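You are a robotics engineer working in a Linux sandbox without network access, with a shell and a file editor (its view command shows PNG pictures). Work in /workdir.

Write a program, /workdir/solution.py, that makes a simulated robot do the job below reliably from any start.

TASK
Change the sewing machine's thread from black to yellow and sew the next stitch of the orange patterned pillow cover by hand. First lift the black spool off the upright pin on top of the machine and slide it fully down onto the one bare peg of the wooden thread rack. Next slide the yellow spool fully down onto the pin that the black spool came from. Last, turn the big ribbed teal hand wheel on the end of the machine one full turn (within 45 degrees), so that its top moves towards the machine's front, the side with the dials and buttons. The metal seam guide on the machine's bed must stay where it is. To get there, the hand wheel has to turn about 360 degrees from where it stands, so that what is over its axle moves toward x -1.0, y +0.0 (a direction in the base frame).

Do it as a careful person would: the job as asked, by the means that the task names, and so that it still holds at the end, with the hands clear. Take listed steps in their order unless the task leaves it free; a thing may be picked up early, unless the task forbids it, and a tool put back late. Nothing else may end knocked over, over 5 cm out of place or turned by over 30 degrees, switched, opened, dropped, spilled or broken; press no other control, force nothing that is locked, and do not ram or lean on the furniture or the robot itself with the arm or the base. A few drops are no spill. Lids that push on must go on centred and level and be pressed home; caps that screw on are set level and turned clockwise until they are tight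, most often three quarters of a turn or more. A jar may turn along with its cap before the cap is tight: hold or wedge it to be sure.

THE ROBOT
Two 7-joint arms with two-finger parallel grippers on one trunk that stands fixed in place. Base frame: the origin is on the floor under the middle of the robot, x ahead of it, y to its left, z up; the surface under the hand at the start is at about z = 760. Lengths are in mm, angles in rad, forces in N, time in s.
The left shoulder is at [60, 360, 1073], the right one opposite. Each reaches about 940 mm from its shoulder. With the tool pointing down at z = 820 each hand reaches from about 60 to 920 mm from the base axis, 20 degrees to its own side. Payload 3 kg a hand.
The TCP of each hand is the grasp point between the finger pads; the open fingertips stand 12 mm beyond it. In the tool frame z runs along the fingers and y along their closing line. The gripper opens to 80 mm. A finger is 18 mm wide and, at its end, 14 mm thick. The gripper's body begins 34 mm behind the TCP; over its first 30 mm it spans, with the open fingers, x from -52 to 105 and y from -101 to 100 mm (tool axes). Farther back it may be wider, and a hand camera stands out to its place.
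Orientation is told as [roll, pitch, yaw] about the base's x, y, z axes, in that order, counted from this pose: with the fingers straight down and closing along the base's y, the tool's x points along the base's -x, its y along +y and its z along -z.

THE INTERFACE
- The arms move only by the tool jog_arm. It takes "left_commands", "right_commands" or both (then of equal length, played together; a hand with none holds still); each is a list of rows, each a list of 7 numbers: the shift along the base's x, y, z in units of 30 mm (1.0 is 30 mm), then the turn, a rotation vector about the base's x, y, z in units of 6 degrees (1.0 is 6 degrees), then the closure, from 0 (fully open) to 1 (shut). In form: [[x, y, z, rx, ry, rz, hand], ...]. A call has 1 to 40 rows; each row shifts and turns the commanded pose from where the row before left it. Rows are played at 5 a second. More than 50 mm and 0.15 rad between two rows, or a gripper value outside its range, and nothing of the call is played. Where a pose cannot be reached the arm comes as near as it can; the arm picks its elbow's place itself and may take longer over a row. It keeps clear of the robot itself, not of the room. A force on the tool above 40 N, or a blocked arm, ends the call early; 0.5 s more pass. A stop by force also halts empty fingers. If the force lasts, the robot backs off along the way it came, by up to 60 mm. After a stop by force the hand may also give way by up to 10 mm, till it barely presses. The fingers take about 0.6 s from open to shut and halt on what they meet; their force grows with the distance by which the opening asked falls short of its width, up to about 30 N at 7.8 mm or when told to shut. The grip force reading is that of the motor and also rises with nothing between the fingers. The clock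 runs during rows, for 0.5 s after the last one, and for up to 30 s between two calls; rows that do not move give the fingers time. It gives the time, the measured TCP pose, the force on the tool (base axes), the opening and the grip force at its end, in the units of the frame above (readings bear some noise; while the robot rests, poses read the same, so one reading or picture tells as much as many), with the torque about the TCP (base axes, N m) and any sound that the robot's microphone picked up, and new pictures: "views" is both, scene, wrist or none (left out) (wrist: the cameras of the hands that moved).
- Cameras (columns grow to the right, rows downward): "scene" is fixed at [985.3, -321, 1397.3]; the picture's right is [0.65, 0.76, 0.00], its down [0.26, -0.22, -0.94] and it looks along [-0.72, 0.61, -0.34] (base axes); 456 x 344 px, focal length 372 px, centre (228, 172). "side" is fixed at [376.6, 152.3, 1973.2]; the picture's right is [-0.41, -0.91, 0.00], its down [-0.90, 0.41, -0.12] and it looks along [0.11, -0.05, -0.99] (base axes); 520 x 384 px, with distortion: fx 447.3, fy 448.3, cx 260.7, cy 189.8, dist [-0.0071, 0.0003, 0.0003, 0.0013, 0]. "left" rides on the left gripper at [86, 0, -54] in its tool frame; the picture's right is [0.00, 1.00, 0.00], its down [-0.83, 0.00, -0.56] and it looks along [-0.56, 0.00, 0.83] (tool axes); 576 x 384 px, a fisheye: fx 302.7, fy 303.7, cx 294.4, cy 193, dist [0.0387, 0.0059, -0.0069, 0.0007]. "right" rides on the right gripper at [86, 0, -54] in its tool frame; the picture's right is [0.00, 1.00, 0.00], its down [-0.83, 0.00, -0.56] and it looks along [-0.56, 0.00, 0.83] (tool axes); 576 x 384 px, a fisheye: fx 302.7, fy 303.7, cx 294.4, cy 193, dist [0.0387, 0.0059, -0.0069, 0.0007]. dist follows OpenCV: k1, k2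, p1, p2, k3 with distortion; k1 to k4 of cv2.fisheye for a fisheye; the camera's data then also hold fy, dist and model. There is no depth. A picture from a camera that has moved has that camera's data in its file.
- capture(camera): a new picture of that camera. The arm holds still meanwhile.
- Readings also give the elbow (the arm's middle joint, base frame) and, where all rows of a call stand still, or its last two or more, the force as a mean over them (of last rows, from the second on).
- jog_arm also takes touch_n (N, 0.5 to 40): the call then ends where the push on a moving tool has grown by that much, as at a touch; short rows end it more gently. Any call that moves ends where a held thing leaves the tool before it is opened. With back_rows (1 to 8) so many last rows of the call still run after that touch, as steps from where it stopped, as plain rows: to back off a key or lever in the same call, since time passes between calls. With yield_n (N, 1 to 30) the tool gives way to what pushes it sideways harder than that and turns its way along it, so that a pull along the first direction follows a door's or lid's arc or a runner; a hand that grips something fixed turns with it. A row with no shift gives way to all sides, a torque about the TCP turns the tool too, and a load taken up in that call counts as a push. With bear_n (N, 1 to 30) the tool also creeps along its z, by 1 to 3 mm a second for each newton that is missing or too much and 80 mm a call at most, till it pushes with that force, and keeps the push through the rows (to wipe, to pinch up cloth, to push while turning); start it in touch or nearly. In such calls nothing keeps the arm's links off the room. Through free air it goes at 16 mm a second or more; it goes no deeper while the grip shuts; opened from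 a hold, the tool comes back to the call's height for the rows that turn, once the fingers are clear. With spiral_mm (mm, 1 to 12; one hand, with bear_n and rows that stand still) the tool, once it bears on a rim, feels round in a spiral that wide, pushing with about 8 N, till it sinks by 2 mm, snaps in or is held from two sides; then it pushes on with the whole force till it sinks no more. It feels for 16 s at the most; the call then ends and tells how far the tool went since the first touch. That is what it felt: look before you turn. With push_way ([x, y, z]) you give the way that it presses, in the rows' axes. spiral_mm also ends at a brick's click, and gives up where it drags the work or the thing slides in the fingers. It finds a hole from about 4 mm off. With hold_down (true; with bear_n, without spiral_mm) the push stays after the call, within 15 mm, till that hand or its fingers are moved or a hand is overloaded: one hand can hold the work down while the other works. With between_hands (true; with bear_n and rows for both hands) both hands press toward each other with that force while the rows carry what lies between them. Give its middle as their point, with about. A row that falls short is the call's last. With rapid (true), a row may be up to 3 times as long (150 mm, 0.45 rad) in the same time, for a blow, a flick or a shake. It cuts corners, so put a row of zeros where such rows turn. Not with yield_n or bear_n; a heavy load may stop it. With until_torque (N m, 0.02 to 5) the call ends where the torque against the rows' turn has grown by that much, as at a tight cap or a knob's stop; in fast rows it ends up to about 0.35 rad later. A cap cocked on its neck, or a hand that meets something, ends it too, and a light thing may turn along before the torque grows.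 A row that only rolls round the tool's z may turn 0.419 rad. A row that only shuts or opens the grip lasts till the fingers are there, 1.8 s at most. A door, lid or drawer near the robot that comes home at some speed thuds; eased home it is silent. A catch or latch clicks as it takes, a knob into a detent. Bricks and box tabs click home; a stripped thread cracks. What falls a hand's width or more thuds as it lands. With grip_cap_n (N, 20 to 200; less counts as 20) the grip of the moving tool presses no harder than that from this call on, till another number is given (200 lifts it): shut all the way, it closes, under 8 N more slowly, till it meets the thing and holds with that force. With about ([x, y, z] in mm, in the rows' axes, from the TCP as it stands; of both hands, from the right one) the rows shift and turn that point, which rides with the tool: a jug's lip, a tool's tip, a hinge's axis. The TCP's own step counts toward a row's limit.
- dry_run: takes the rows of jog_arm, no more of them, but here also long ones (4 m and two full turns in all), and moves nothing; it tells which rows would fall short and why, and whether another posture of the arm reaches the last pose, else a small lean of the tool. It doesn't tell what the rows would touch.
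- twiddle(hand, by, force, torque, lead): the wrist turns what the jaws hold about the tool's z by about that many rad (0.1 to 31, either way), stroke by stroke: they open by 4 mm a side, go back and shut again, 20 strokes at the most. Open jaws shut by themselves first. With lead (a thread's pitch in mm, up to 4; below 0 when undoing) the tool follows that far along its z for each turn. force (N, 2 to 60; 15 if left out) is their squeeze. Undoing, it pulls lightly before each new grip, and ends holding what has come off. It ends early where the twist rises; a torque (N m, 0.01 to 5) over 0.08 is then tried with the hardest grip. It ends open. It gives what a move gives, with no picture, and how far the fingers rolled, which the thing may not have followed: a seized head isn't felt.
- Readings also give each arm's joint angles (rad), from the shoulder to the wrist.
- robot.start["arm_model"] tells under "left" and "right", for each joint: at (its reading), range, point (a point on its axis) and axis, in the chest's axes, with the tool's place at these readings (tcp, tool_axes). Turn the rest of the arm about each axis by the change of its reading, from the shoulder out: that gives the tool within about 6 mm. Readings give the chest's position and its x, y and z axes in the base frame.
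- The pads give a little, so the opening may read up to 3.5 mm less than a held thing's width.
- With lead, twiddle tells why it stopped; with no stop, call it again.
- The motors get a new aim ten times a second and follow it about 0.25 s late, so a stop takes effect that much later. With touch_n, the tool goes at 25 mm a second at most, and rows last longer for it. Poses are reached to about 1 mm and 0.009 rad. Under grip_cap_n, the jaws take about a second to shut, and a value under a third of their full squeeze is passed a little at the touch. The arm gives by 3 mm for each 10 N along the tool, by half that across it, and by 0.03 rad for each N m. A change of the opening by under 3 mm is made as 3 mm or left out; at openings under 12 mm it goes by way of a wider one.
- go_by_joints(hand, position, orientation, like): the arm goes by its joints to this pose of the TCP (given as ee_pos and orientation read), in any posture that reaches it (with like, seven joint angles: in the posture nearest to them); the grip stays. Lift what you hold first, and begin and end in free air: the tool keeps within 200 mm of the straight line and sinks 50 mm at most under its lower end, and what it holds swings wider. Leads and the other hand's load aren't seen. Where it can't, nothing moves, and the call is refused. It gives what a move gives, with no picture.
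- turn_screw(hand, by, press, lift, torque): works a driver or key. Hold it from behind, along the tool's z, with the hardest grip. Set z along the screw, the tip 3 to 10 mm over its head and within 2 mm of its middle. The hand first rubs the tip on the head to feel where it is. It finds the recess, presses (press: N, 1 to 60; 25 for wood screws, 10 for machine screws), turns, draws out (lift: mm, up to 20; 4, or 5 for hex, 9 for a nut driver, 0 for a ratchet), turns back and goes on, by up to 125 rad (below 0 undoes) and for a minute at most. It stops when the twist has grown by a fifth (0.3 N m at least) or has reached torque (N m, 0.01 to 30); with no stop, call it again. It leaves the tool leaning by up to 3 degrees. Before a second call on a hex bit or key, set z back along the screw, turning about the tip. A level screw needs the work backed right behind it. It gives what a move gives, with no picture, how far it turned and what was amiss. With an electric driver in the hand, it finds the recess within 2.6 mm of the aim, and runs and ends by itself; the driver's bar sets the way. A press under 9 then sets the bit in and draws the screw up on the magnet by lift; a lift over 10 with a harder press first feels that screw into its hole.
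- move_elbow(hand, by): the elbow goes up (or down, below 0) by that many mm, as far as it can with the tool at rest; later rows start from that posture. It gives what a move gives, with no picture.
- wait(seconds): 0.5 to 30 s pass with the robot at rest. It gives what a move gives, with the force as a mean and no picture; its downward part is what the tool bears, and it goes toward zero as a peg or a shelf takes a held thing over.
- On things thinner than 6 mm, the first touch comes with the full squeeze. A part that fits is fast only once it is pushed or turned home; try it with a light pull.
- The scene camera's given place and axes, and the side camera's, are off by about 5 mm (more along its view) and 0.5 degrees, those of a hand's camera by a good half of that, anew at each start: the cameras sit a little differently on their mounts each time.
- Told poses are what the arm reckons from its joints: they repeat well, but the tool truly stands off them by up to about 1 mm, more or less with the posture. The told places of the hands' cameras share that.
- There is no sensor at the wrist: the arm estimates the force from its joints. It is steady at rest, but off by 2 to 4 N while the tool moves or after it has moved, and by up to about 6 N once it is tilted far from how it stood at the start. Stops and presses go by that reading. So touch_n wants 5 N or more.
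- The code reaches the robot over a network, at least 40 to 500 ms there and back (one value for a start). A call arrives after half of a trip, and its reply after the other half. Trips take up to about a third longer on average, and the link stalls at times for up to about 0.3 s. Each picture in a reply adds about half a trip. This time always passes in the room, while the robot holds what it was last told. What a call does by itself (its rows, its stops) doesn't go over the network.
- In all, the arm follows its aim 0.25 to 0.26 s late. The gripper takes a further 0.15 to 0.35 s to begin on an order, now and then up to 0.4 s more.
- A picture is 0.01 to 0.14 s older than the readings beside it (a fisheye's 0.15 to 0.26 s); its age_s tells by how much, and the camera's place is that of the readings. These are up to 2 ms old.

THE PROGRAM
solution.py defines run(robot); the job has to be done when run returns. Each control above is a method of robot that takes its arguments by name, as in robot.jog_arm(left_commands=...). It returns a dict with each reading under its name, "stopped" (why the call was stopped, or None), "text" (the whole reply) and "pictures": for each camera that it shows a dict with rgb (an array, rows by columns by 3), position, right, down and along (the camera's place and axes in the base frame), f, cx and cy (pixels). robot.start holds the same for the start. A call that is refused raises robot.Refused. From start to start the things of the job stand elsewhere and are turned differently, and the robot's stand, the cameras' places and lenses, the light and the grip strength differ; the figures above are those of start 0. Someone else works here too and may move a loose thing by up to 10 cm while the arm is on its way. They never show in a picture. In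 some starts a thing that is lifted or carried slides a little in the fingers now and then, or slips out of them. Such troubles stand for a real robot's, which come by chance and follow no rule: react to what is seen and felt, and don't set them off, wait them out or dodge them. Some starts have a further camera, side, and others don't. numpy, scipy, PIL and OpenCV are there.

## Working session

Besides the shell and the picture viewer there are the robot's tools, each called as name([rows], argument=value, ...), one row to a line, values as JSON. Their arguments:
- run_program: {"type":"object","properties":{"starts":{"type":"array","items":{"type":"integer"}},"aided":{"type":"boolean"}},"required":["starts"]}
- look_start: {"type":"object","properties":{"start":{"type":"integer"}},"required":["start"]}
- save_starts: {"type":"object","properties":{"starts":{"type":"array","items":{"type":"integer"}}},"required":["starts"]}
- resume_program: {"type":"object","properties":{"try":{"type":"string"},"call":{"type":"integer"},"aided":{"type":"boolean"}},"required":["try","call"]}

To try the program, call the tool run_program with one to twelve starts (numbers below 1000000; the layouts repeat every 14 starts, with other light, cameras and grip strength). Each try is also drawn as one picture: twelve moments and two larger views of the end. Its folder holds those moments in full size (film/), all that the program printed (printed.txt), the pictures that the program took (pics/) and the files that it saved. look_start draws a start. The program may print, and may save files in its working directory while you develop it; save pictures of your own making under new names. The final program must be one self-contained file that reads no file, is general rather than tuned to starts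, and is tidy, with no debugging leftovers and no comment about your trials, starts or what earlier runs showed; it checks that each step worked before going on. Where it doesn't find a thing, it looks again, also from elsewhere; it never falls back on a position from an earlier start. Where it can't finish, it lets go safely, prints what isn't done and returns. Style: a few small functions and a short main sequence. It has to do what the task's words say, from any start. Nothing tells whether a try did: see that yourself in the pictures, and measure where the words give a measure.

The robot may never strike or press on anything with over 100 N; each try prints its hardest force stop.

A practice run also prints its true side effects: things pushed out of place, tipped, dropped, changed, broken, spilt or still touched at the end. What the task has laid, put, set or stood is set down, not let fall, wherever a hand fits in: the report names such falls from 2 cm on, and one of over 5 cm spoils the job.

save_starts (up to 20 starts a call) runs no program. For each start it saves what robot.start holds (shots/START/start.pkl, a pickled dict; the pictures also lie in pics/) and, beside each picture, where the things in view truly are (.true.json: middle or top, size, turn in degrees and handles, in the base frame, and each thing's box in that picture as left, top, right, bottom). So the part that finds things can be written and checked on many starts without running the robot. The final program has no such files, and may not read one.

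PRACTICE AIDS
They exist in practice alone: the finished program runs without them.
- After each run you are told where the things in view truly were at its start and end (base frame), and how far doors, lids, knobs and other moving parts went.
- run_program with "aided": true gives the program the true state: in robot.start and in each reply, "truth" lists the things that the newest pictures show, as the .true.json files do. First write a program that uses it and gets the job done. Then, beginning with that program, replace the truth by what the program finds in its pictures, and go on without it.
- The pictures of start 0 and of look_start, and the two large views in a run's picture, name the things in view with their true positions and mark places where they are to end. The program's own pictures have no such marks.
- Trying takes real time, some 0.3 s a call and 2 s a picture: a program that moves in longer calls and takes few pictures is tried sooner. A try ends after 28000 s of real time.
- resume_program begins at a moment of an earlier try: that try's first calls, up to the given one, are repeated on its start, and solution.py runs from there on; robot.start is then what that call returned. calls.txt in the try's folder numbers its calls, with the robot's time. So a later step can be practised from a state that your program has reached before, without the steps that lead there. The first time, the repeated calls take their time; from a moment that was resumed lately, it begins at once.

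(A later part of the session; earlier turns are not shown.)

```bash
cd /workdir && cat main.py
```

```text
"""Change a sewing machine's thread from black to yellow, then turn its hand wheel once.

Lengths are in mm and angles in degrees. A tool pose is (x, y, z, roll, pitch, yaw) in the base frame.
A spool's pose is its centre followed by the vector from there to its upper end.
"""
from itertools import product

import cv2
import numpy as np
from scipy import ndimage
from scipy.optimize import least_squares
from scipy.spatial.transform import Rotation

X, Y, Z = np.eye(3)
DOWN = np.diag([-1.0, 1.0, -1.0])
CAMERA_PLACE, CAMERA_WAY = np.array([86.0, 0, -54]), np.array([-0.56, 0, 0.83])

SPOOL_HALF, FLANGE_RADIUS, BORE_RADIUS = 28.0, 10.4, 3.3
THREAD_HALF, THREAD_RADIUS = 22.25, 9.48
RACK_BOARD, RACK_HEIGHT = 14.0, 70.0
RACK_SITES = np.array([(48 * row, 52 * place, 0) for row in (-0.5, 0.5) for place in range(-2, 3)])

# The machine's shape, from the foot of its pin: x toward its back, y toward its needle end.
MACHINE_HEIGHT, BED_HEIGHT = 294.0, 80.0
MACHINE_BOXES = [((-122, -122, -294), (44, 267, -214)), ((-63, -122, -294), (40, 267, 0)),
                 ((-80, -90, -165), (-63, 250, -20)), ((-49, -146, -83), (21, -122, -13)),
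                 ((-28, 20, 0), (28, 170, 14)), ((-40, -105, 0), (-20, -58, 22))]
HANDLE = np.array([(22, y, 6) for y in range(45, 146, 5)] + [(x, y, 6) for x in (-15, -5, 5) for y in (31, 155)])
WHEEL_CENTRE, WHEEL_RADIUS, WHEEL_RIM, WHEEL_FACE = np.array([-14.0, -132, -48]), 34.5, 8.0, 12.0

GRIP_HEIGHT = 38.0
NUDGES = [(0, 0), (1.1, 0), (-1.1, 0), (0, 1.1), (0, -1.1), (2.2, 0), (-2.2, 0), (1.1, 1.1), (-1.1, -1.1),
          (1.1, -1.1), (-1.1, 1.1)]


class Trouble(Exception):
    """A step did not work."""


class NotFound(Trouble):
    """A thing was not seen from any viewpoint."""


# ---------------------------------------------------------------- geometry

def length(v):
    return np.linalg.norm(v, axis=-1)


def unit(v):
    return v / length(v)[..., None]


def wrap(degrees):
    return (degrees + 180) % 360 - 180


def heading(degrees):
    return Rotation.from_euler("z", degrees, degrees=True).as_matrix()


def tool_axes(angles):
    return Rotation.from_euler("xyz", angles, degrees=True).as_matrix() @ DOWN


def raised(pose, by):
    return pose + np.r_[by * Z, 0, 0, 0]


def standing_on(point):
    return np.r_[point + SPOOL_HALF * Z, SPOOL_HALF * Z]


def foot(pose):
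    return pose[:3] - pose[3:]


def upright(pose):
    return pose[5] > 0.95 * SPOOL_HALF


def plane(centre, half, step):
    s = np.arange(-half, half + step / 2, step)
    return centre + s[:, None, None] * X + s[None, :, None] * Y


def block(low, high, margin):
    """Balls (x, y, z, radius) that fill a box."""
    sides = [np.linspace(a, b, 2 + int(abs(b - a) / 22)) for a, b in zip(low, high)]
    return np.array([(*point, margin) for point in product(*sides)])


def facing(centre, axis, eye):
    """Unit vectors across a cylinder toward the eye and sideways, and the eye's offsets along and from its axis."""
    along = np.sum((eye - centre) * axis, axis=-1)
    across = eye - centre - along[..., None] * axis + 1e-6
    return unit(across), np.cross(axis, unit(across)), along, length(across)


# ---------------------------------------------------------------- pictures

class View:
    """A hand camera's picture; mount corrects the camera's told pose by three shifts and three turns."""

    def __init__(self, picture, mount):
        self.picture, self.rgb = picture, picture["rgb"].astype(np.float32)
        self.white = np.percentile(self.rgb.max(-1), 85)
        self.set_mount(mount)

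    def set_mount(self, mount):
        u, _, v = np.linalg.svd([self.picture[k] for k in ("right", "down", "along")])
        self.eye = self.picture["position"] + mount[:3] @ u @ v
        self.axes = Rotation.from_rotvec(mount[3:], degrees=True).as_matrix() @ u @ v

    def pixels(self, points):
        lens, q = self.picture, (points - self.eye) @ self.axes.T
        r = length(q[..., :2]) + 1e-9
        angle = np.arctan2(r, q[..., 2])
        scale = angle * np.polyval([*lens["dist"][::-1], 1], np.minimum(angle, 1.4) ** 2) / r
        return q[..., :2] * scale[..., None] * [lens["f"], lens["fy"]] + [lens["cx"], lens["cy"]]

    def shows(self, uv, margin):
        return np.all((uv >= margin) & (uv < np.array(self.rgb.shape[1::-1]) - margin), axis=-1)

    def colours(self, points):
        """The colours seen at a two-dimensional array of points; plain grey outside the picture."""
        return cv2.remap(self.rgb, self.pixels(points).astype(np.float32), None, cv2.INTER_LINEAR,
                         borderValue=[0.45 * self.white] * 3)


def black(rgb, white):
    return np.clip(1.5 - 4 * rgb.max(-1) / white, 0, 1)


def yellow(rgb, white):
    r, g, b = np.moveaxis(rgb, -1, 0)
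    return np.clip(4 * (np.minimum(r, 1.2 * g) - b) / (rgb.max(-1) + 0.04 * white) - 1.7, 0, 1)


def teal(rgb):
    return (np.minimum(rgb[..., 1], rgb[..., 2]) - rgb[..., 0]) / (rgb.max(-1) + 15)


def blue(rgb):
    return rgb[..., 2]


def bore_centre(view, guess):
    """The centre of the dark bore in the level spool end near guess."""
    for _ in range(3):
        grid = plane(guess, 8, 0.25)
        grey, r = view.colours(grid).mean(-1), length(grid - guess)
        light, dark = np.median(grey[(r > 5) & (r < 8)]), grey[r < 4].min()
        weight = np.clip(2 * (light - grey) / max(light - dark, 1) - 0.5, 1e-6, 1) * (r < 6)
        guess = np.tensordot(weight, grid, 2) / weight.sum()
    return guess


def spool_tops(view, centre, half):
    """The tops of upright spools about level with centre: dark bores in pale rings."""
    grid = plane(centre, half, 1.0)
    pale = cv2.GaussianBlur(view.colours(grid).min(-1), (0, 0), 1.0)
    ring = np.array([np.roll(pale, (round(7 * np.cos(a)), round(7 * np.sin(a))), (0, 1))
                     for a in np.radians(range(0, 360, 30))])
    score = (ring.min(0) - pale) / (ring.max(0) + 30) * view.shows(view.pixels(grid), 12)
    peaks = grid[(score == ndimage.maximum_filter(score, 15)) & (score > 0.17)]
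    return np.array([bore_centre(view, peak) for peak in peaks]).reshape(-1, 3)


def likeness(view, colour, poses):
    """How much each pose looks like a spool: thread colour in the middle, none on the flanges or beside it."""
    centres, axes = poses[:, :3], unit(poses[:, 3:])
    front, side, along, distance = facing(centres, axes, view.eye)
    spots = np.array([(s, 8, t) for s in (-17, -6, 6, 17) for t in (-5, 5)] + [(-25.5, 10, 0), (25.5, 10, 0)]
                     + [(s, 0, t) for s in (-15, 0, 15) for t in (-14, 14)], float)
    points = centres[:, None] + spots @ np.stack([axes, front, side], axis=1)
    seen = np.concatenate([colour(view.colours(part), view.white)
                           for part in np.array_split(points, len(points) // 30000 + 1)])
    return seen[:, :8].mean(1) - 0.35 * seen[:, 8:10].sum(1) - 0.7 * seen[:, 10:].mean(1)


def side_edges(centre, axis, radius, heights, eye):
    """A cylinder's two outline edges, as rows of (point, tangent, way to the dark side)."""
    front, side, _, distance = facing(centre, axis, eye)
    cos = min(radius / distance, 0.99)
    outward = [cos * front + sign * np.sqrt(1 - cos ** 2) * side for sign in (-1, 1)]
    return np.array([(centre + h * axis + radius * out, axis, -out)
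                     for out in outward for h in heights]).reshape(-1, 3, 3)


def round_edges(centre, axis, radius, angles, eye, dark=None):
    """A circle's edge at these angles from the eye's side; dark inside unless another way is given."""
    front, side, _, _ = facing(centre, axis, eye)
    out = np.outer(np.cos(np.radians(angles)), front) + np.outer(np.sin(np.radians(angles)), side)
    return np.stack([centre + radius * out, np.cross(axis, out), -out if dark is None else 0 * out + dark], axis=1)


def spool_edges(pose, eye, before):
    """The edges of a spool's thread and bore. Which of them show is judged from the pose before."""
    centre, axis = pose[:3], unit(pose[3:])
    _, _, along, distance = facing(before[:3], unit(before[3:]), eye)
    heights, edges = np.linspace(1.5 - THREAD_HALF, THREAD_HALF - 1.5, 18), []
    for end in (-1, 1):
        beyond = end * along - THREAD_HALF
        heights = heights[end * heights < THREAD_HALF - 1 - 4 * max(beyond, 0) / distance]
        radius = FLANGE_RADIUS if beyond > 0 else THREAD_RADIUS
        edges.append(round_edges(centre + end * THREAD_HALF * axis, axis, radius, range(-64, 65, 8), eye, -end * axis))
        if end * along - SPOOL_HALF > 0.3 * distance:
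            edges.append(round_edges(centre + end * SPOOL_HALF * axis, axis, BORE_RADIUS, range(0, 360, 30), eye))
    return np.concatenate(edges + [side_edges(centre, axis, THREAD_RADIUS, heights, eye)])


def find_edges(view, image, edges, reach):
    """For each model edge: its normal in the picture, the dark-to-light step near it, and that step's weight."""
    uv = view.pixels(edges[:, 0])
    tangent = unit(view.pixels(edges[:, 0] + 0.1 * edges[:, 1]) - uv + 1e-9)
    normal = tangent[:, ::-1] * [1, -1]
    normal *= -np.sign(np.sum(normal * (view.pixels(edges[:, 0] + 0.1 * edges[:, 2]) - uv), axis=1))[:, None]
    steps = np.arange(-reach - 3, reach + 3.01, 0.25)
    lines = uv[:, None] + steps[:, None] * normal[:, None]
    profile = np.mean([cv2.remap(image, np.float32(lines + s * tangent[:, None]), None, cv2.INTER_LINEAR,
                                 borderMode=cv2.BORDER_REPLICATE) for s in (-1, 0, 1)], axis=0)
    slope = 4 * ndimage.gaussian_filter1d(profile, 3, axis=1, order=1, mode="nearest")
    best = 12 + np.argmax((slope * np.exp(-0.3 * (steps / reach) ** 2))[:, 12:-12], axis=1)
    before, peak, after = (slope[np.arange(len(best)), best + k] for k in (-1, 0, 1))
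    offset = steps[best] + np.clip((after - before) / np.maximum(2 * (2 * peak - before - after), 1e-3), -1, 1) / 4
    weight = np.clip(peak / (0.04 * np.abs(profile).max(1) + 2) - 0.3, 0, 1) * (np.abs(offset) < reach)
    return normal, uv + offset[:, None] * normal, weight * view.shows(uv, 3)


def fit_edges(views, shade, model, start, spread, reaches=(6, 4, 2.5, 1.5)):
    """Fit model(x, eye, x before) to the edges in shade(rgb). Returns x and the share of its edges that were found."""
    images, x = [np.ascontiguousarray(shade(v.rgb), np.float32) for v in views], np.array(start, float)

    def misses(step):
        return np.concatenate([np.sum((v.pixels(model(x + step * spread, v.eye, x)[:, 0]) - uv) * normal, axis=1)
                               for v, (normal, uv, _) in zip(views, found)])

    for reach in reaches:
        found = [find_edges(v, image, model(x, v.eye, x), reach) for v, image in zip(views, images)]
        weights = np.concatenate([weight for _, _, weight in found])
        step = least_squares(lambda s: np.r_[weights * misses(s), 0.3 * (s + (x - start) / spread)], 0 * x,
                             loss="cauchy", f_scale=0.2 * reach, max_nfev=12).x
        support = np.mean(weights * (np.abs(misses(step)) < 0.9))
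        x = x + step * spread
    return x, support


def fit_spool(views, colour, guess):
    """A spool's pose near guess, and how well the pictures bear it out (0 to 1)."""
    pose, support = fit_edges(views, blue, spool_edges, guess, 10.0)
    pose = np.r_[pose[:3], SPOOL_HALF * unit(pose[3:])]
    looks = np.mean([likeness(v, colour, pose[None])[0] for v in views])
    trace("fit_spool", pose, support, looks, views=views, edges=lambda eye: spool_edges(pose, eye, pose))  # DBG
    return pose, support * np.clip(4 * looks, 0, 1)


def rack_lattice(tops):
    """The centre and heading of the rack's lattice that covers most of these tops, and which sites are taken."""
    best, most = None, 0
    for a, b in np.argwhere(np.abs(length(tops[:, None] - tops) - 104) < 9):
        step = tops[b] - tops[a]
        sites = RACK_SITES @ heading(np.degrees(np.arctan2(-step[0], step[1]))).T
        for anchor in sites[[0, 1, 2, 5, 6, 7]]:
            gaps = length((tops[a] + sites - anchor)[:, None] - tops)
            count = np.sum((1 - gaps.min(1) / 100) * (gaps.min(1) < 12))
            if count > most and step[1] >= 0:
                best, most = gaps, count
    if most < 6:
        return None
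    taken = best.min(1) < 12
    if not (taken[[0, 5]].any() and taken[[4, 9]].any()):
        return None
    model, seen = RACK_SITES[taken], tops[best.argmin(1)[taken]]
    yaw = np.angle(np.vdot((model - model.mean(0)) @ [1, 1j, 0], seen @ [1, 1j, 0]), deg=True)
    return seen.mean(0) - heading(yaw) @ model.mean(0), yaw, taken


def machine_heading(view, pin):
    """The machine's turn about the vertical, from its teal handle; None if that doesn't show."""
    yaws = np.arange(-180, 180, 0.25)
    score = np.clip(teal(view.colours(pin + HANDLE @ heading(yaws).transpose(0, 2, 1))), 0, 0.3).mean(1)
    off = wrap(yaws - yaws[score.argmax()])
    weight = np.clip(score - 0.7 * score.max(), 1e-9, None) * (np.abs(off) < 8)
    trace("heading", yaws[score.argmax()], score.max())  # DBG
    return yaws[score.argmax()] + np.average(off, weights=weight) if score.max() > 0.1 else None
< truncated lines 301-687 >
    hand.take_hold(pose)
    trace("HOLD", hand.hold, support)  # DBG


def measure_post(post, views):
    def edges(x, eye, _):
        return side_edges(np.r_[x[:2], post.seat[2]], Z, x[2], np.linspace(8, post.height - 8, 14), eye)

    x, support = fit_edges(views, blue, edges, np.r_[post.seat[:2], post.radius], np.array([5, 5, 0.3]))
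    trace("post", x - np.r_[post.seat[:2], 0], support, views=views, edges=lambda eye: edges(x, eye, x))  # DBG
    if support > 0.5:
        post.seat = np.r_[x[:2], post.seat[2]]


# ---------------------------------------------------------------- handling spools

def carrying_pose(hand, point, yaw):
    """The tool pose that has the held spool upright with its foot at point."""
    axis = DOWN @ hand.hold[3:]
    angles = np.r_[np.degrees([np.arctan2(axis[1], max(axis[2], 14)), -np.arctan2(axis[0], axis[2])]), yaw]
    return np.r_[point - tool_axes(angles) @ foot(hand.hold), angles]


def best_grasps(hand, grasps, opening):
    """Of (cost, pose) pairs, the poses that the open hand can come down to, the cheapest and roomiest first."""
    costs, poses = np.array([cost for cost, _ in grasps]), np.array([pose for _, pose in grasps])
    gaps = np.min([hand.clearance(raised(poses, up), opening) for up in (0, 30, 60)], axis=0)
    return [poses[k] for k in np.argsort(costs - np.minimum(gaps, 5)) if gaps[k] >= 0]


def yaws_like(yaw):
    return [wrap(yaw) + whole for whole in (0, -360, 360)]


def grasp(hand, spool, poses, opening):
    """Come down on the spool at the first of these poses that can be reached, grip it and lift it."""
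    hand.grip(opening)
    hand.travel(*[raised(pose, 60) for pose in poses])
    pose = raised(hand.aim, -60)
    hand.move(raised(pose, 25), step=15)
    hand.move(pose + np.r_[hand.aim[:2] - hand.place[:2], 0, 0, 0, 0], step=8)
    if upright(spool.pose):
        seen, support = fit_spool([hand.move(look=True)], spool.colour, spool.pose)
        if support < 0.4 or length(seen[:3] - spool.pose[:3]) > 5:
            raise Trouble(f"the {spool.name} is no longer between the fingers")
    hand.grip(0)
    hand.take_hold(spool.pose)
    hand.hold[1], spool.pose = 0, None
    hand.move(raised(hand.aim, 6), step=3)


def pick_up(hand, spool):
    """Take an upright spool from above and lift it straight off whatever it stands on."""
    room, point = hand.room, spool.pose[:3] + (GRIP_HEIGHT - SPOOL_HALF) * Z
    grasps = [(abs(yaw) / 20 + abs(lean) / 4, np.r_[point, 0, lean, room.pin.yaw + yaw])
              for yaw in range(-180, 181, 15) for lean in (0, -10, -20, -30, 10)]
    on_post = room.pin.bears(spool.pose)
    grasp(hand, spool, best_grasps(hand, grasps, 44), 44)
    measure_hold(hand, spool, hand.move(raised(hand.aim, 64 if on_post else 20), step=10, look=True))
    short = room.pin.seat[2] + room.pin.height + 20 - foot(hand.held_pose())[2]
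    if on_post and short > 3:
        hand.move(raised(hand.aim, short), step=10)


def free_spots(hand):
    """Places on the table before the machine with room around them, the nearest first."""
    room = hand.room
    spots = room.pin.seat + np.array(list(product((-300, -270, -240), range(-60, 261, 40), [0]))) @ heading(
        room.pin.yaw).T
    spots[:, 2] = room.table
    spots = spots[room.distance(spots + 90 * Z) > 85]
    return sorted(spots, key=lambda spot: length(spot - hand.place))


def set_down(hand, poses):
    """Lower the held spool at the first of these poses that can be reached, let go and rise."""
    poses = np.array(poses)
    clear = np.minimum(hand.clearance(raised(poses, 6), 60), hand.clearance(raised(poses, 45))) > 0
    hand.travel(*[raised(pose, 45) for pose in poses[clear]])
    return raised(hand.aim, -45)


def let_go(hand, spool, pose):
    hand.move(raised(pose, 8), step=10)
    hand.move(raised(pose, -0.5), step=2, touch=12)
    spool.pose = hand.held_pose()
    hand.grip(min(hand.reading("grip_width") + 24, 80))
    hand.move(raised(hand.aim, 70), step=12)


def stand_on_table(hand, spool):
    """Turn the held spool upright and stand it on a free spot."""
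    choices = [(abs(yaw - hand.aim[5]) + length(spot - hand.place), spot, yaw)
               for spot in free_spots(hand) for yaw in hand.sign * np.arange(-180, 91, 30)]
    choices.sort(key=lambda choice: choice[0])
    pose = set_down(hand, [carrying_pose(hand, spot, yaw) for _, spot, yaw in choices])
    spot = pose[:3] + tool_axes(pose[3:]) @ foot(hand.hold)
    measure_hold(hand, spool, hand.move(look=True))
    let_go(hand, spool, carrying_pose(hand, spot, pose[5]))


def stand_up(hand, spool):
    """Take a lying spool near one end and stand it up; where there is no room for that, move it into the open."""
    centre, end = spool.pose[:3], spool.pose[3:]
    bearing = np.degrees(np.arctan2(end[1], end[0]))
    grasps = [(abs(yaw) / 90, np.r_[centre + 0.64 * sign * end + 5.5 * Z, 0, -20, yaw])
              for sign in (-1, 1) for yaw in yaws_like(bearing + 90 + 90 * sign)]
    poses = [pose for pose in best_grasps(hand, grasps, 44) if hand.way_to(raised(pose, 60))]
    if poses:
        spool.pose[3:] *= np.sign((poses[0][:3] - centre) @ end)
        grasp(hand, spool, poses[:1], 44)
        hand.move(raised(hand.aim, 30), step=10)
        stand_on_table(hand, spool)
    else:
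        move_into_open(hand, spool, bearing)


def move_into_open(hand, spool, bearing):
    """Take a lying spool in whatever way there is room for and lay it on a free spot."""
    centre, grasps = spool.pose[:3], []
    for off, lean, back in product(range(0, 360, 15), (0, -20, 20, 35, 45), (5, 8, 11)):
        skew = abs(wrap(4 * off)) / 4
        grasps += [(skew / 5 + abs(lean) / 20 + back / 3 + abs(yaw) / 180,
                    np.r_[centre - back * tool_axes((0, lean, yaw))[:, 2], 0, lean, yaw])
                   for yaw in yaws_like(bearing + off)]
    grasp(hand, spool, best_grasps(hand, grasps, 80), 80)
    height = hand.aim[2] - 6 - centre[2] + FLANGE_RADIUS
    hand.move(raised(hand.aim, 20), step=10)
    let_go(hand, spool, set_down(hand, [np.r_[spot + height * Z, hand.aim[3:5], yaw] for spot in free_spots(hand)
                                        for yaw in (hand.aim[5], hand.aim[5] / 2)]))


def hover_over(hand, spool, post):
    """Bring the held spool upright over the post and measure both from there."""
    room = hand.room
    for _ in range(3):
        if post is room.peg:
            view = hand.travel(*hand.viewpoints(room.rack, 200, [(0, 0, post.yaw)]), look=True)
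            if room.see_rack(view, 260) is None:
                find_rack(hand)
                continue
            measure_hold(hand, spool, view)
        top = post.seat + (post.height + 32) * Z
        measure_hold(hand, spool, hand.travel(carrying_pose(hand, top, post.yaw), look=True))
        if hand.clearance(carrying_pose(hand, post.seat + 4 * Z, post.yaw)[None], 44)[0] < -13:
            raise Trouble("the spool sits too badly in the fingers to be slid on")
        hand.move(carrying_pose(hand, top, post.yaw), step=10)
        views = hand.look_aside(35)
        if post is room.pin or not rack_moved(room, views[-1]):
            measure_post(post, views)
            return
    raise Trouble("the rack did not stay in its place")


def rack_moved(room, view):
    tops = spool_tops(view, room.rack, 150)
    return np.sum(length(room.sites()[:, None] - tops).min(1, initial=99) < 2.5) < 4


def lower_to(hand, post, point, gaps):
    """Bring the spool's foot down to these gaps over point, in short steps that correct its line."""
    off = np.zeros(6)
    for gap in gaps:
        hand.move(carrying_pose(hand, point + gap * Z, post.yaw) + off, step=6, rest=2)
        off[:3] += 0.6 * (point + gap * Z - foot(hand.held_pose()))
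    return off


def try_entry(hand, spool, post, nudge):
    """Press the spool lightly on the post's top. Returns whether it went on; else it is lifted again."""
    tip = post.seat + post.height * Z + heading(post.yaw) @ np.r_[nudge, 0]
    view = hand.move(carrying_pose(hand, tip + 12 * Z, post.yaw), step=8, look=True)
    if post is hand.room.peg and rack_moved(hand.room, view):
        hand.move(raised(hand.aim, 40), step=10)
        hover_over(hand, spool, post)
        return try_entry(hand, spool, post, nudge)
    measure_hold(hand, spool, view)
    lower_to(hand, post, tip, (10, 8, 6, 4, 2))
    start, aim = hand.place[2], hand.aim[2]
    trace("ENTRY", nudge, foot(hand.held_pose()) - tip)  # DBG
    for push in (6, 4):
        hand.move(raised(hand.aim, -push), step=1.5, rest=2)
        trace("lag", (aim - hand.aim[2]) - (start - hand.place[2]))  # DBG
        if (aim - hand.aim[2]) - (start - hand.place[2]) > 1.5:
            break
    else:
        measure_hold(hand, spool, hand.move(look=True))
        off = foot(hand.held_pose()) - post.seat
        if length(off[:2]) < 3.5 and off[2] < post.height - 5:
            return True
    hand.move(raised(hand.aim, 20), step=5)
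    return False


def slide_on(hand, spool, post):
    """Slide the held spool fully down the post, and let go only once it is seen to be down."""
    hover_over(hand, spool, post)
    if not any(try_entry(hand, spool, post, nudge) for nudge in NUDGES):
        raise Trouble(f"the {spool.name} did not go on")
    for _ in range(5):
        gap = foot(hand.held_pose())[2] - post.seat[2]
        hand.move(raised(hand.aim, -gap - 1.5), step=4, touch=12)
        measure_hold(hand, spool, hand.move(look=True))
        trace("SEAT", foot(hand.held_pose()) - post.seat)  # DBG
        if post.bears(hand.held_pose()):
            hand.grip(44)
            spool.pose = standing_on(post.seat)
            hand.move(raised(hand.aim, 60), step=12)
            return
    raise Trouble(f"the {spool.name} did not slide fully down")


def free_hand(hand, spool):
    """After a failed step: rise, and stand a spool that is still held on the table."""
    if hand.hold is None:
        hand.grip(max(hand.opening, 44))
    hand.move(raised(hand.aim, 60), step=10)
    if hand.hold is not None:
        stand_on_table(hand, spool)


def put_on(hand, spool, post):
    """Get the spool onto the post from wherever it is or gets to, until it is seen to sit there."""
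    near, failed = hand.room.pin.seat - heading(hand.room.pin.yaw) @ [200, 0, 0], False
    for _ in range(16):
        try:
            if failed:
                failed = False
                free_hand(hand, spool)
            find_spool(hand, spool, near)
            if post.bears(spool.pose):
                return
            if upright(spool.pose):
                pick_up(hand, spool)
                slide_on(hand, spool, post)
            else:
                stand_up(hand, spool)
        except NotFound:
            raise
        except Trouble as trouble:
            print(f"Trying again: {trouble}.")
            trace("TROUBLE", trouble)  # DBG
            near, failed = hand.place, True
    raise Trouble(f"the {spool.name} could not be put on")


# ---------------------------------------------------------------- the hand wheel

def measure_wheel(views, guess, axis):
    def edges(x, eye, before):
        angles = np.arange(0, 360, 6)
        rear = np.cos(np.radians(angles)) * facing(before[:3], axis, eye)[3] > before[3]
        return np.concatenate([round_edges(x[:3] + side * WHEEL_RIM * axis, axis, x[3], angles[part], eye)
                               for side, part in ((-1, rear), (1, ~rear))])

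    x, support = fit_edges(views, lambda rgb: 60 - 150 * np.clip(teal(rgb), 0, 0.4), edges,
                           np.r_[guess, WHEEL_RADIUS], np.array([8, 8, 8, 1]), (16, 10, 6, 4, 3))
    trace("wheel", x, x[:3] - guess, support, views=views, edges=lambda eye: edges(x, eye, x))  # DBG
    return x[:3] if support > 0.3 else None


def mark_angle(view, centre, axis):
    """The angle of the white mark on the wheel's face, from its top toward the machine's front."""
    angles = np.arange(0.0, 360)
    spokes = Rotation.from_rotvec(np.outer(angles, axis), degrees=True).apply(Z)
    pale = view.colours(centre + WHEEL_FACE * axis + np.arange(12, 21)[:, None, None] * spokes).min(-1).mean(0)
    contrast = pale - np.maximum(np.roll(pale, 18), np.roll(pale, -18))
    trace("mark", angles[contrast.argmax()], contrast.max())  # DBG
    if contrast.max() < 12:
        raise Trouble("the wheel's mark was not seen")
    return angles[contrast.argmax()]


def turn_wheel(hand):
    """Turn the wheel's top toward the machine's front by a full turn, in strokes that are checked on its mark."""
    room = hand.room
    axis = heading(room.pin.yaw) @ -Y
    centre = room.pin.seat + heading(room.pin.yaw) @ WHEEL_CENTRE

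    def before_wheel(gap, angle):
        return np.r_[centre + gap * axis, 90, 90 - angle, room.pin.yaw]

    hand.grip(80)
    for gap in (90, 130, 170):
        hand.travel(before_wheel(gap, 90))
        views = [hand.move(before_wheel(gap, angle), look=True) for angle in (180, 90, 0)]
        measured = measure_wheel(views, centre, axis)
        if measured is not None:
            break
    else:
        raise NotFound("the hand wheel was not found")
    centre, mark, turned = measured, mark_angle(views[-1], measured, axis), 0.0
    for _ in range(8):
        stroke = min(360 - turned, 185)
        try:
            hand.move(before_wheel(35, 0))
            hand.move(before_wheel(3, 0), step=6)
            hand.grip(0)
            if hand.reading("grip_width") > 1.7 * WHEEL_RADIUS:
                hand.move(before_wheel(3, stroke))
        except Trouble as trouble:
            print(f"Trying again: {trouble}.")
        rolled = 90 - hand.aim[4]
        hand.grip(80)
        hand.move(before_wheel(35, rolled), step=8)
        before, mark = mark, mark_angle(hand.move(before_wheel(90, 0), look=True), centre, axis)
        turned += rolled / 2 + wrap(mark - before - rolled / 2)
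        trace("turned", turned)  # DBG
        if abs(turned - 360) < 15:
            return
    raise Trouble(f"the wheel turned by {turned:.0f} degrees only")


# ---------------------------------------------------------------- the job

def run(robot):
    room = Room()
    left, right = Hand(robot, "left", room), Hand(robot, "right", room)
    steps = ["black spool onto the rack", "yellow spool onto the machine", "one turn of the hand wheel"]
    try:
        right.park()
        find_machine(left)
        calibrate(left)
        put_on(left, room.black, room.peg)
        steps.pop(0)
        put_on(left, room.yellow, room.pin)
        steps.pop(0)
        left.park()
        calibrate(right)
        turn_wheel(right)
        steps.pop(0)
    except (Trouble, robot.Refused) as trouble:
        print(f"Stopped: {trouble}.")
    for hand in (left, right):
        try:
            hand.park()
        except (Trouble, robot.Refused) as trouble:
            print(f"Could not park: {trouble}.")
    print("Not done: " + "; ".join(steps) + "." if steps else "Done.")
```

```bash
cd /workdir && cat build.py shim.py t7.py && ls runs
```

```text
import sys
src=open('main.py').read()
if sys.argv[1]=='final':
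    src=''.join(l for l in src.splitlines(True) if not l.rstrip().endswith('# DBG'))
else:
    src+=open('shim.py').read()+''.join(open(f).read() for f in sys.argv[2:])
compile(src,'solution.py','exec'); open('solution.py','w').write(src)


# ---- dev shim
import pickle, time
np.set_printoptions(precision=2, suppress=True, linewidth=200)
_TXT = open('out.txt', 'w'); _LOG = []; _FITS = []
def _fmt(a): return '%.2f' % a if isinstance(a, (float, np.floating)) else str(a)
def trace(*a, views=None, edges=None):
    if views:
        _FITS.append((a[0], [(v.picture.get('n'), v.pixels(edges(v.eye)[:, 0])) for v in views]))
        a = a + ('fit#%d' % (len(_FITS) - 1),)
    print('   ', *map(_fmt, a), file=_TXT, flush=True)
def trace_move(h, goal):
    r = h.reply; n = ''
    if r.get('pictures') and h.side in r['pictures']:
        r['pictures'][h.side]['n'] = len(_LOG); n = 'pic%d' % len(_LOG)
        _LOG.append(dict(tag=n, pic=r['pictures'][h.side], p=h.place, R=h.axes, mount=h.mount, hold=h.hold, truth=r.get('truth'), w=h.reading('grip_width')))
    print(h.side[0], r['clock'], goal.round(1), (h.place - goal[:3]).round(1), 'F', h.reading('force'), 'w', h.reading('grip_width'), n, (r['stopped'] or '')[:70], file=_TXT, flush=True)
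_run = run
def run(robot):
    t = time.time()
    try:
        _run(robot)
    finally:
        pickle.dump(_LOG, open('log.pkl', 'wb')); pickle.dump(_FITS, open('fits.pkl', 'wb'))
        trace('real', time.time() - t, 'cpu', time.process_time())
import pickle,json,glob,time
src=open('main.py').read(); exec(src)
np.set_printoptions(precision=2,suppress=True,linewidth=200)
def trace(*a,**k):
    if a[0] in SHOW: print('    ',*a)
SHOW=()
for i in range(20):
    s=pickle.load(open(f'shots/{i}/start.pkl','rb')); T=json.load(open(f'shots/{i}/pics/000_left.true.json'))['things']
    pin=np.array([t['top'] for t in T if t['name']=='spool pin'][0])
    room=Room(); v=View(s['pictures']['left'],np.zeros(6)); t=time.time()
    G=spool_guesses(v,room,black,v.eye+200*X,400)
    G=[(p,machine_heading(v,foot(p))) for p in G if upright(p) and p[2]>1054]
    room.pin.seat=pin
    SHOW=('guesses',); print(i,'%.1fs'%(time.time()-t),[(foot(p)-pin,y) for p,y in G],[t['centre'] for t in T if t['name']=='thread spool' and t['centre'][2]<800])
    spool_guesses(v,room,yellow,v.eye+150*X,480); SHOW=()
002_start0
003_start0
004_start0
005_start0
006_start1
006_start2
006_start4
006_start7
```

```bash
cd /workdir && sed -n 245,470p main.py
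```

```text
        x = x + step * spread
    return x, support


def fit_spool(views, colour, guess):
    """A spool's pose near guess, and how well the pictures bear it out (0 to 1)."""
    pose, support = fit_edges(views, blue, spool_edges, guess, 10.0)
    pose = np.r_[pose[:3], SPOOL_HALF * unit(pose[3:])]
    looks = np.mean([likeness(v, colour, pose[None])[0] for v in views])
    trace("fit_spool", pose, support, looks, views=views, edges=lambda eye: spool_edges(pose, eye, pose))  # DBG
    return pose, support * np.clip(4 * looks, 0, 1)


def rack_lattice(tops):
    """The centre and heading of the rack's lattice that covers most of these tops, and which sites are taken."""
    best, most = None, 0
    for a, b in np.argwhere(np.abs(length(tops[:, None] - tops) - 104) < 9):
        step = tops[b] - tops[a]
        sites = RACK_SITES @ heading(np.degrees(np.arctan2(-step[0], step[1]))).T
        for anchor in sites[[0, 1, 2, 5, 6, 7]]:
            gaps = length((tops[a] + sites - anchor)[:, None] - tops)
            count = np.sum((1 - gaps.min(1) / 100) * (gaps.min(1) < 12))
            if count > most and step[1] >= 0:
                best, most = gaps, count
    if most < 6:
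        return None
    taken = best.min(1) < 12
    if not (taken[[0, 5]].any() and taken[[4, 9]].any()):
        return None
    model, seen = RACK_SITES[taken], tops[best.argmin(1)[taken]]
    yaw = np.angle(np.vdot((model - model.mean(0)) @ [1, 1j, 0], seen @ [1, 1j, 0]), deg=True)
    return seen.mean(0) - heading(yaw) @ model.mean(0), yaw, taken


def machine_heading(view, pin):
    """The machine's turn about the vertical, from its teal handle; None if that doesn't show."""
    yaws = np.arange(-180, 180, 0.25)
    score = np.clip(teal(view.colours(pin + HANDLE @ heading(yaws).transpose(0, 2, 1))), 0, 0.3).mean(1)
    off = wrap(yaws - yaws[score.argmax()])
    weight = np.clip(score - 0.7 * score.max(), 1e-9, None) * (np.abs(off) < 8)
    trace("heading", yaws[score.argmax()], score.max())  # DBG
    return yaws[score.argmax()] + np.average(off, weights=weight) if score.max() > 0.1 else None


# ---------------------------------------------------------------- what is known of the room

class Spool:
    def __init__(self, name, colour):
        self.name, self.colour, self.pose = name, colour, None


class Post:
    """The machine's pin or the rack's bare peg; yaw is the tool's heading that suits it."""

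    def __init__(self, height, radius):
        self.height, self.radius, self.seat, self.yaw = height, radius, None, 0.0

    def bears(self, pose):
        off = foot(pose) - self.seat
        return upright(pose) and length(off[:2]) < 3.5 and abs(off[2]) < 2.5


class Room:
    def __init__(self):
        self.table, self.rack, self.bare_site = 760.0, None, None
        self.pin, self.peg = Post(48.0, 2.37), Post(42.0, 2.23)
        self.black, self.yellow = Spool("black spool", black), Spool("yellow spool", yellow)

    def sites(self):
        return self.rack + RACK_SITES @ heading(self.peg.yaw).T

    def see_rack(self, view, half):
        """Update the rack's place from a picture. Returns how far its bare peg has moved, or None if it isn't seen."""
        centre = np.r_[[500, 100] if self.rack is None else self.rack[:2], self.table + RACK_HEIGHT]
        found = rack_lattice(spool_tops(view, centre, half))
        trace("see_rack", found)  # DBG
        if found is None or (self.bare_site is None and found[2].sum() != 9):
            return None
        if self.bare_site is None:
            self.bare_site, self.peg.yaw = found[2].argmin(), found[1]
        before = self.peg.seat
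        self.rack, self.peg.yaw = found[0], self.peg.yaw + wrap(2 * (found[1] - self.peg.yaw)) / 2
        self.peg.seat = self.sites()[self.bare_site] - 2 * SPOOL_HALF * Z
        return 0.0 if before is None else length(self.peg.seat - before)

    def boxes(self):
        """The obstacles, as (origin, axes, low corner, high corner)."""
        boxes = [(self.table * Z, np.eye(3), (-2000, -2000, -500), (2000, 2000, 0))]
        if self.pin.seat is not None:
            shape = MACHINE_BOXES + [((-2, -2, 0), (2, 2, self.pin.height))]
            boxes += [(self.pin.seat, heading(self.pin.yaw), low, high) for low, high in shape]
        if self.rack is not None:
            axes = heading(self.peg.yaw)
            boxes.append((self.rack, axes, (-50, -130, -RACK_HEIGHT), (50, 130, RACK_BOARD - RACK_HEIGHT)))
            for k, site in enumerate(self.sites()):
                r, top = (2, self.peg.height - 2 * SPOOL_HALF) if k == self.bare_site else (11, 0)
                boxes.append((site, axes, (-r, -r, -2 * SPOOL_HALF), (r, r, top)))
        for spool in (self.black, self.yellow):
            if spool.pose is not None and upright(spool.pose):
                boxes.append((spool.pose[:3], np.eye(3), (-9, -9, -SPOOL_HALF), (9, 9, SPOOL_HALF)))
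        return boxes

    def distance(self, points):
        """How far points are from the nearest obstacle; below zero inside one."""
        nearest = np.inf
        for origin, axes, low, high in self.boxes():
            local = (points - origin) @ axes
            beyond = np.maximum(low - local, local - high)
            nearest = np.minimum(nearest, length(np.maximum(beyond, 0)) + np.minimum(beyond.max(-1), 0))
        return nearest

    def in_sight(self, eye, points):
        way = unit(eye - points)
        return np.all([self.distance(points + way * min(d, length(eye - points).min())) > 0
                       for d in range(40, 500, 20)], axis=0)

    def resting_places(self):
        """The heights at which a spool's centre can rest, each with the ways its axis can point there."""
        lying = SPOOL_HALF * heading(np.arange(0, 180, 15)) @ X
        return [(self.table + floor + rise, rise, ends) for floor in (0, RACK_BOARD, BED_HEIGHT, MACHINE_HEIGHT)
                for rise, ends in ((FLANGE_RADIUS, lying), (SPOOL_HALF, SPOOL_HALF * Z[None]))]


def spool_guesses(view, room, colour, centre, half):
    """Poses within half of centre at which the picture may show a spool, the likeliest first."""
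    guesses = []
    for height, rise, ends in room.resting_places():
        grid = plane(np.r_[centre[:2], height], half, 3.0)
        seen = colour(view.colours(grid), view.white).astype(np.float32)
        blob = cv2.GaussianBlur(seen, (0, 0), 2.0) - cv2.GaussianBlur(seen, (0, 0), 9.0)
        peaks = grid[(blob == ndimage.maximum_filter(blob, 7)) & (blob > 0.15)]
        if len(peaks) and room.pin.seat is not None:
            resting = (np.abs(room.distance(peaks - rise * Z)) < 6) & (room.distance(peaks) > -4)
            peaks = peaks[resting & room.in_sight(view.eye, peaks)]
        for peak in peaks:
            poses = np.array([np.r_[point, end] for point in plane(peak, 15, 3.0).reshape(-1, 3) for end in ends])
            scores = likeness(view, colour, poses)
            guesses.append((scores.max(), poses[scores.argmax()]))
    guesses.sort(key=lambda guess: -guess[0])
    trace("guesses", [(round(float(s), 2), p.round().astype(int).tolist()) for s, p in guesses[:5]])  # DBG
    return [pose for score, pose in guesses if score > 0.45]


# ---------------------------------------------------------------- the arms

HAND_BALLS = np.concatenate([
    block((-25, -101, -100), (25, 101, -34), 8), block((-52, -18, -80), (-25, 18, -42), 8),
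    block((70, -22, -85), (105, 22, -44), 8),
    [(0, 0, z, 58) for z in (-130, -170, -210, -250)], [(-45, y, -125, 32) for y in (-45, 45)]])


class Hand:
    """One arm. aim is the commanded pose; hold is the held spool's pose in the tool frame."""

    def __init__(self, robot, side, room):
        self.robot, self.side, self.room, self.reply = robot, side, room, robot.start
        self.sign = 1 if side == "left" else -1
        self.shoulder = np.array([60.0, 360 * self.sign, 1073])
        self.aim, self.aim_axes = np.r_[self.place, np.degrees(self.reading("orientation"))], self.axes
        self.opening, self.hold, self.mount, self.calibrated = 80.0, None, np.zeros(6), False

    def reading(self, name):
        return np.array(self.reply[f"{self.side}_{name}"])

    @property
    def place(self):
        return self.reading("ee_pos")

    @property
    def axes(self):
        return tool_axes(np.degrees(self.reading("orientation")))

    def held_pose(self):
        return np.r_[self.place + self.axes @ self.hold[:3], self.axes @ self.hold[3:]]

    def take_hold(self, pose):
        self.hold = np.r_[(pose[:3] - self.place) @ self.axes, pose[3:] @ self.axes]

    def between(self, goals, step, turn=7.5):
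        """The poses on straight ways from the aim through the goals."""
        poses = [self.aim]
        for goal in goals:
            change = goal - poses[-1]
            count = int(np.ceil(max(length(change[:3]) / step, np.abs(change[3:]).sum() / turn)))
            poses += list(np.linspace(poses[-1], goal, count + 1)[1:])
        return np.array(poses)

    def rows(self, poses):
        axes = np.concatenate([self.aim_axes[None], tool_axes(poses[1:, 3:])])
        turns = Rotation.from_matrix(axes[1:] @ axes[:-1].transpose(0, 2, 1)).as_rotvec(degrees=True)
        closure = np.full(len(turns), 1 - self.opening / 80)
        return {f"{self.side}_commands": np.c_[np.diff(poses[:, :3], axis=0) / 30, turns / 6, closure].tolist()}

    def move(self, *goals, step=35.0, rest=1, look=False, touch=None):
        """Go straight through the goals and rest for some rows. With touch, a push of that force ends the move."""
        poses = self.between(goals, step)
        poses = np.concatenate([poses, [poses[-1]] * (4 if look else rest)])
        for first in range(0, len(poses) - 1, 40):
            part = poses[first:first + 41]
            options = {"touch_n": touch} if touch else {}
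            if look and first + 41 >= len(poses):
                options["views"] = "wrist"
            self.reply = self.robot.jog_arm(**self.rows(part), **options)
            trace_move(self, part[-1])  # DBG
            self.aim, self.aim_axes = part[-1], tool_axes(part[-1, 3:])
            astray = length(self.place - self.aim[:3]) > 10 or np.abs(self.axes - self.aim_axes).max() > 0.1
            if self.reply["stopped"] or astray:
                gaps = length(part[:, :3] - self.place) + 100 * np.abs(tool_axes(part[:, 3:]) - self.axes).max((1, 2))
                self.aim, self.aim_axes = np.r_[self.place, part[gaps.argmin(), 3:]], self.axes
            if self.hold is not None and self.reading("grip_width") < 12:
                self.hold = None
                raise Trouble("the spool is not in the fingers")
            if self.reply["stopped"] and touch:
                return None
            if self.reply["stopped"] or astray:
                raise Trouble(f"the {self.side} arm did not get to its goal")
        return View(self.reply["pictures"][self.side], self.mount) if look else None

    def grip(self, opening):
        self.opening = opening
        if opening > 0:
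            self.hold = None
        self.move(rest=3)

    def clearance(self, poses, opening=None):
        """The arm's distance from the obstacles at each pose; minus infinity where that is out of its reach."""
```

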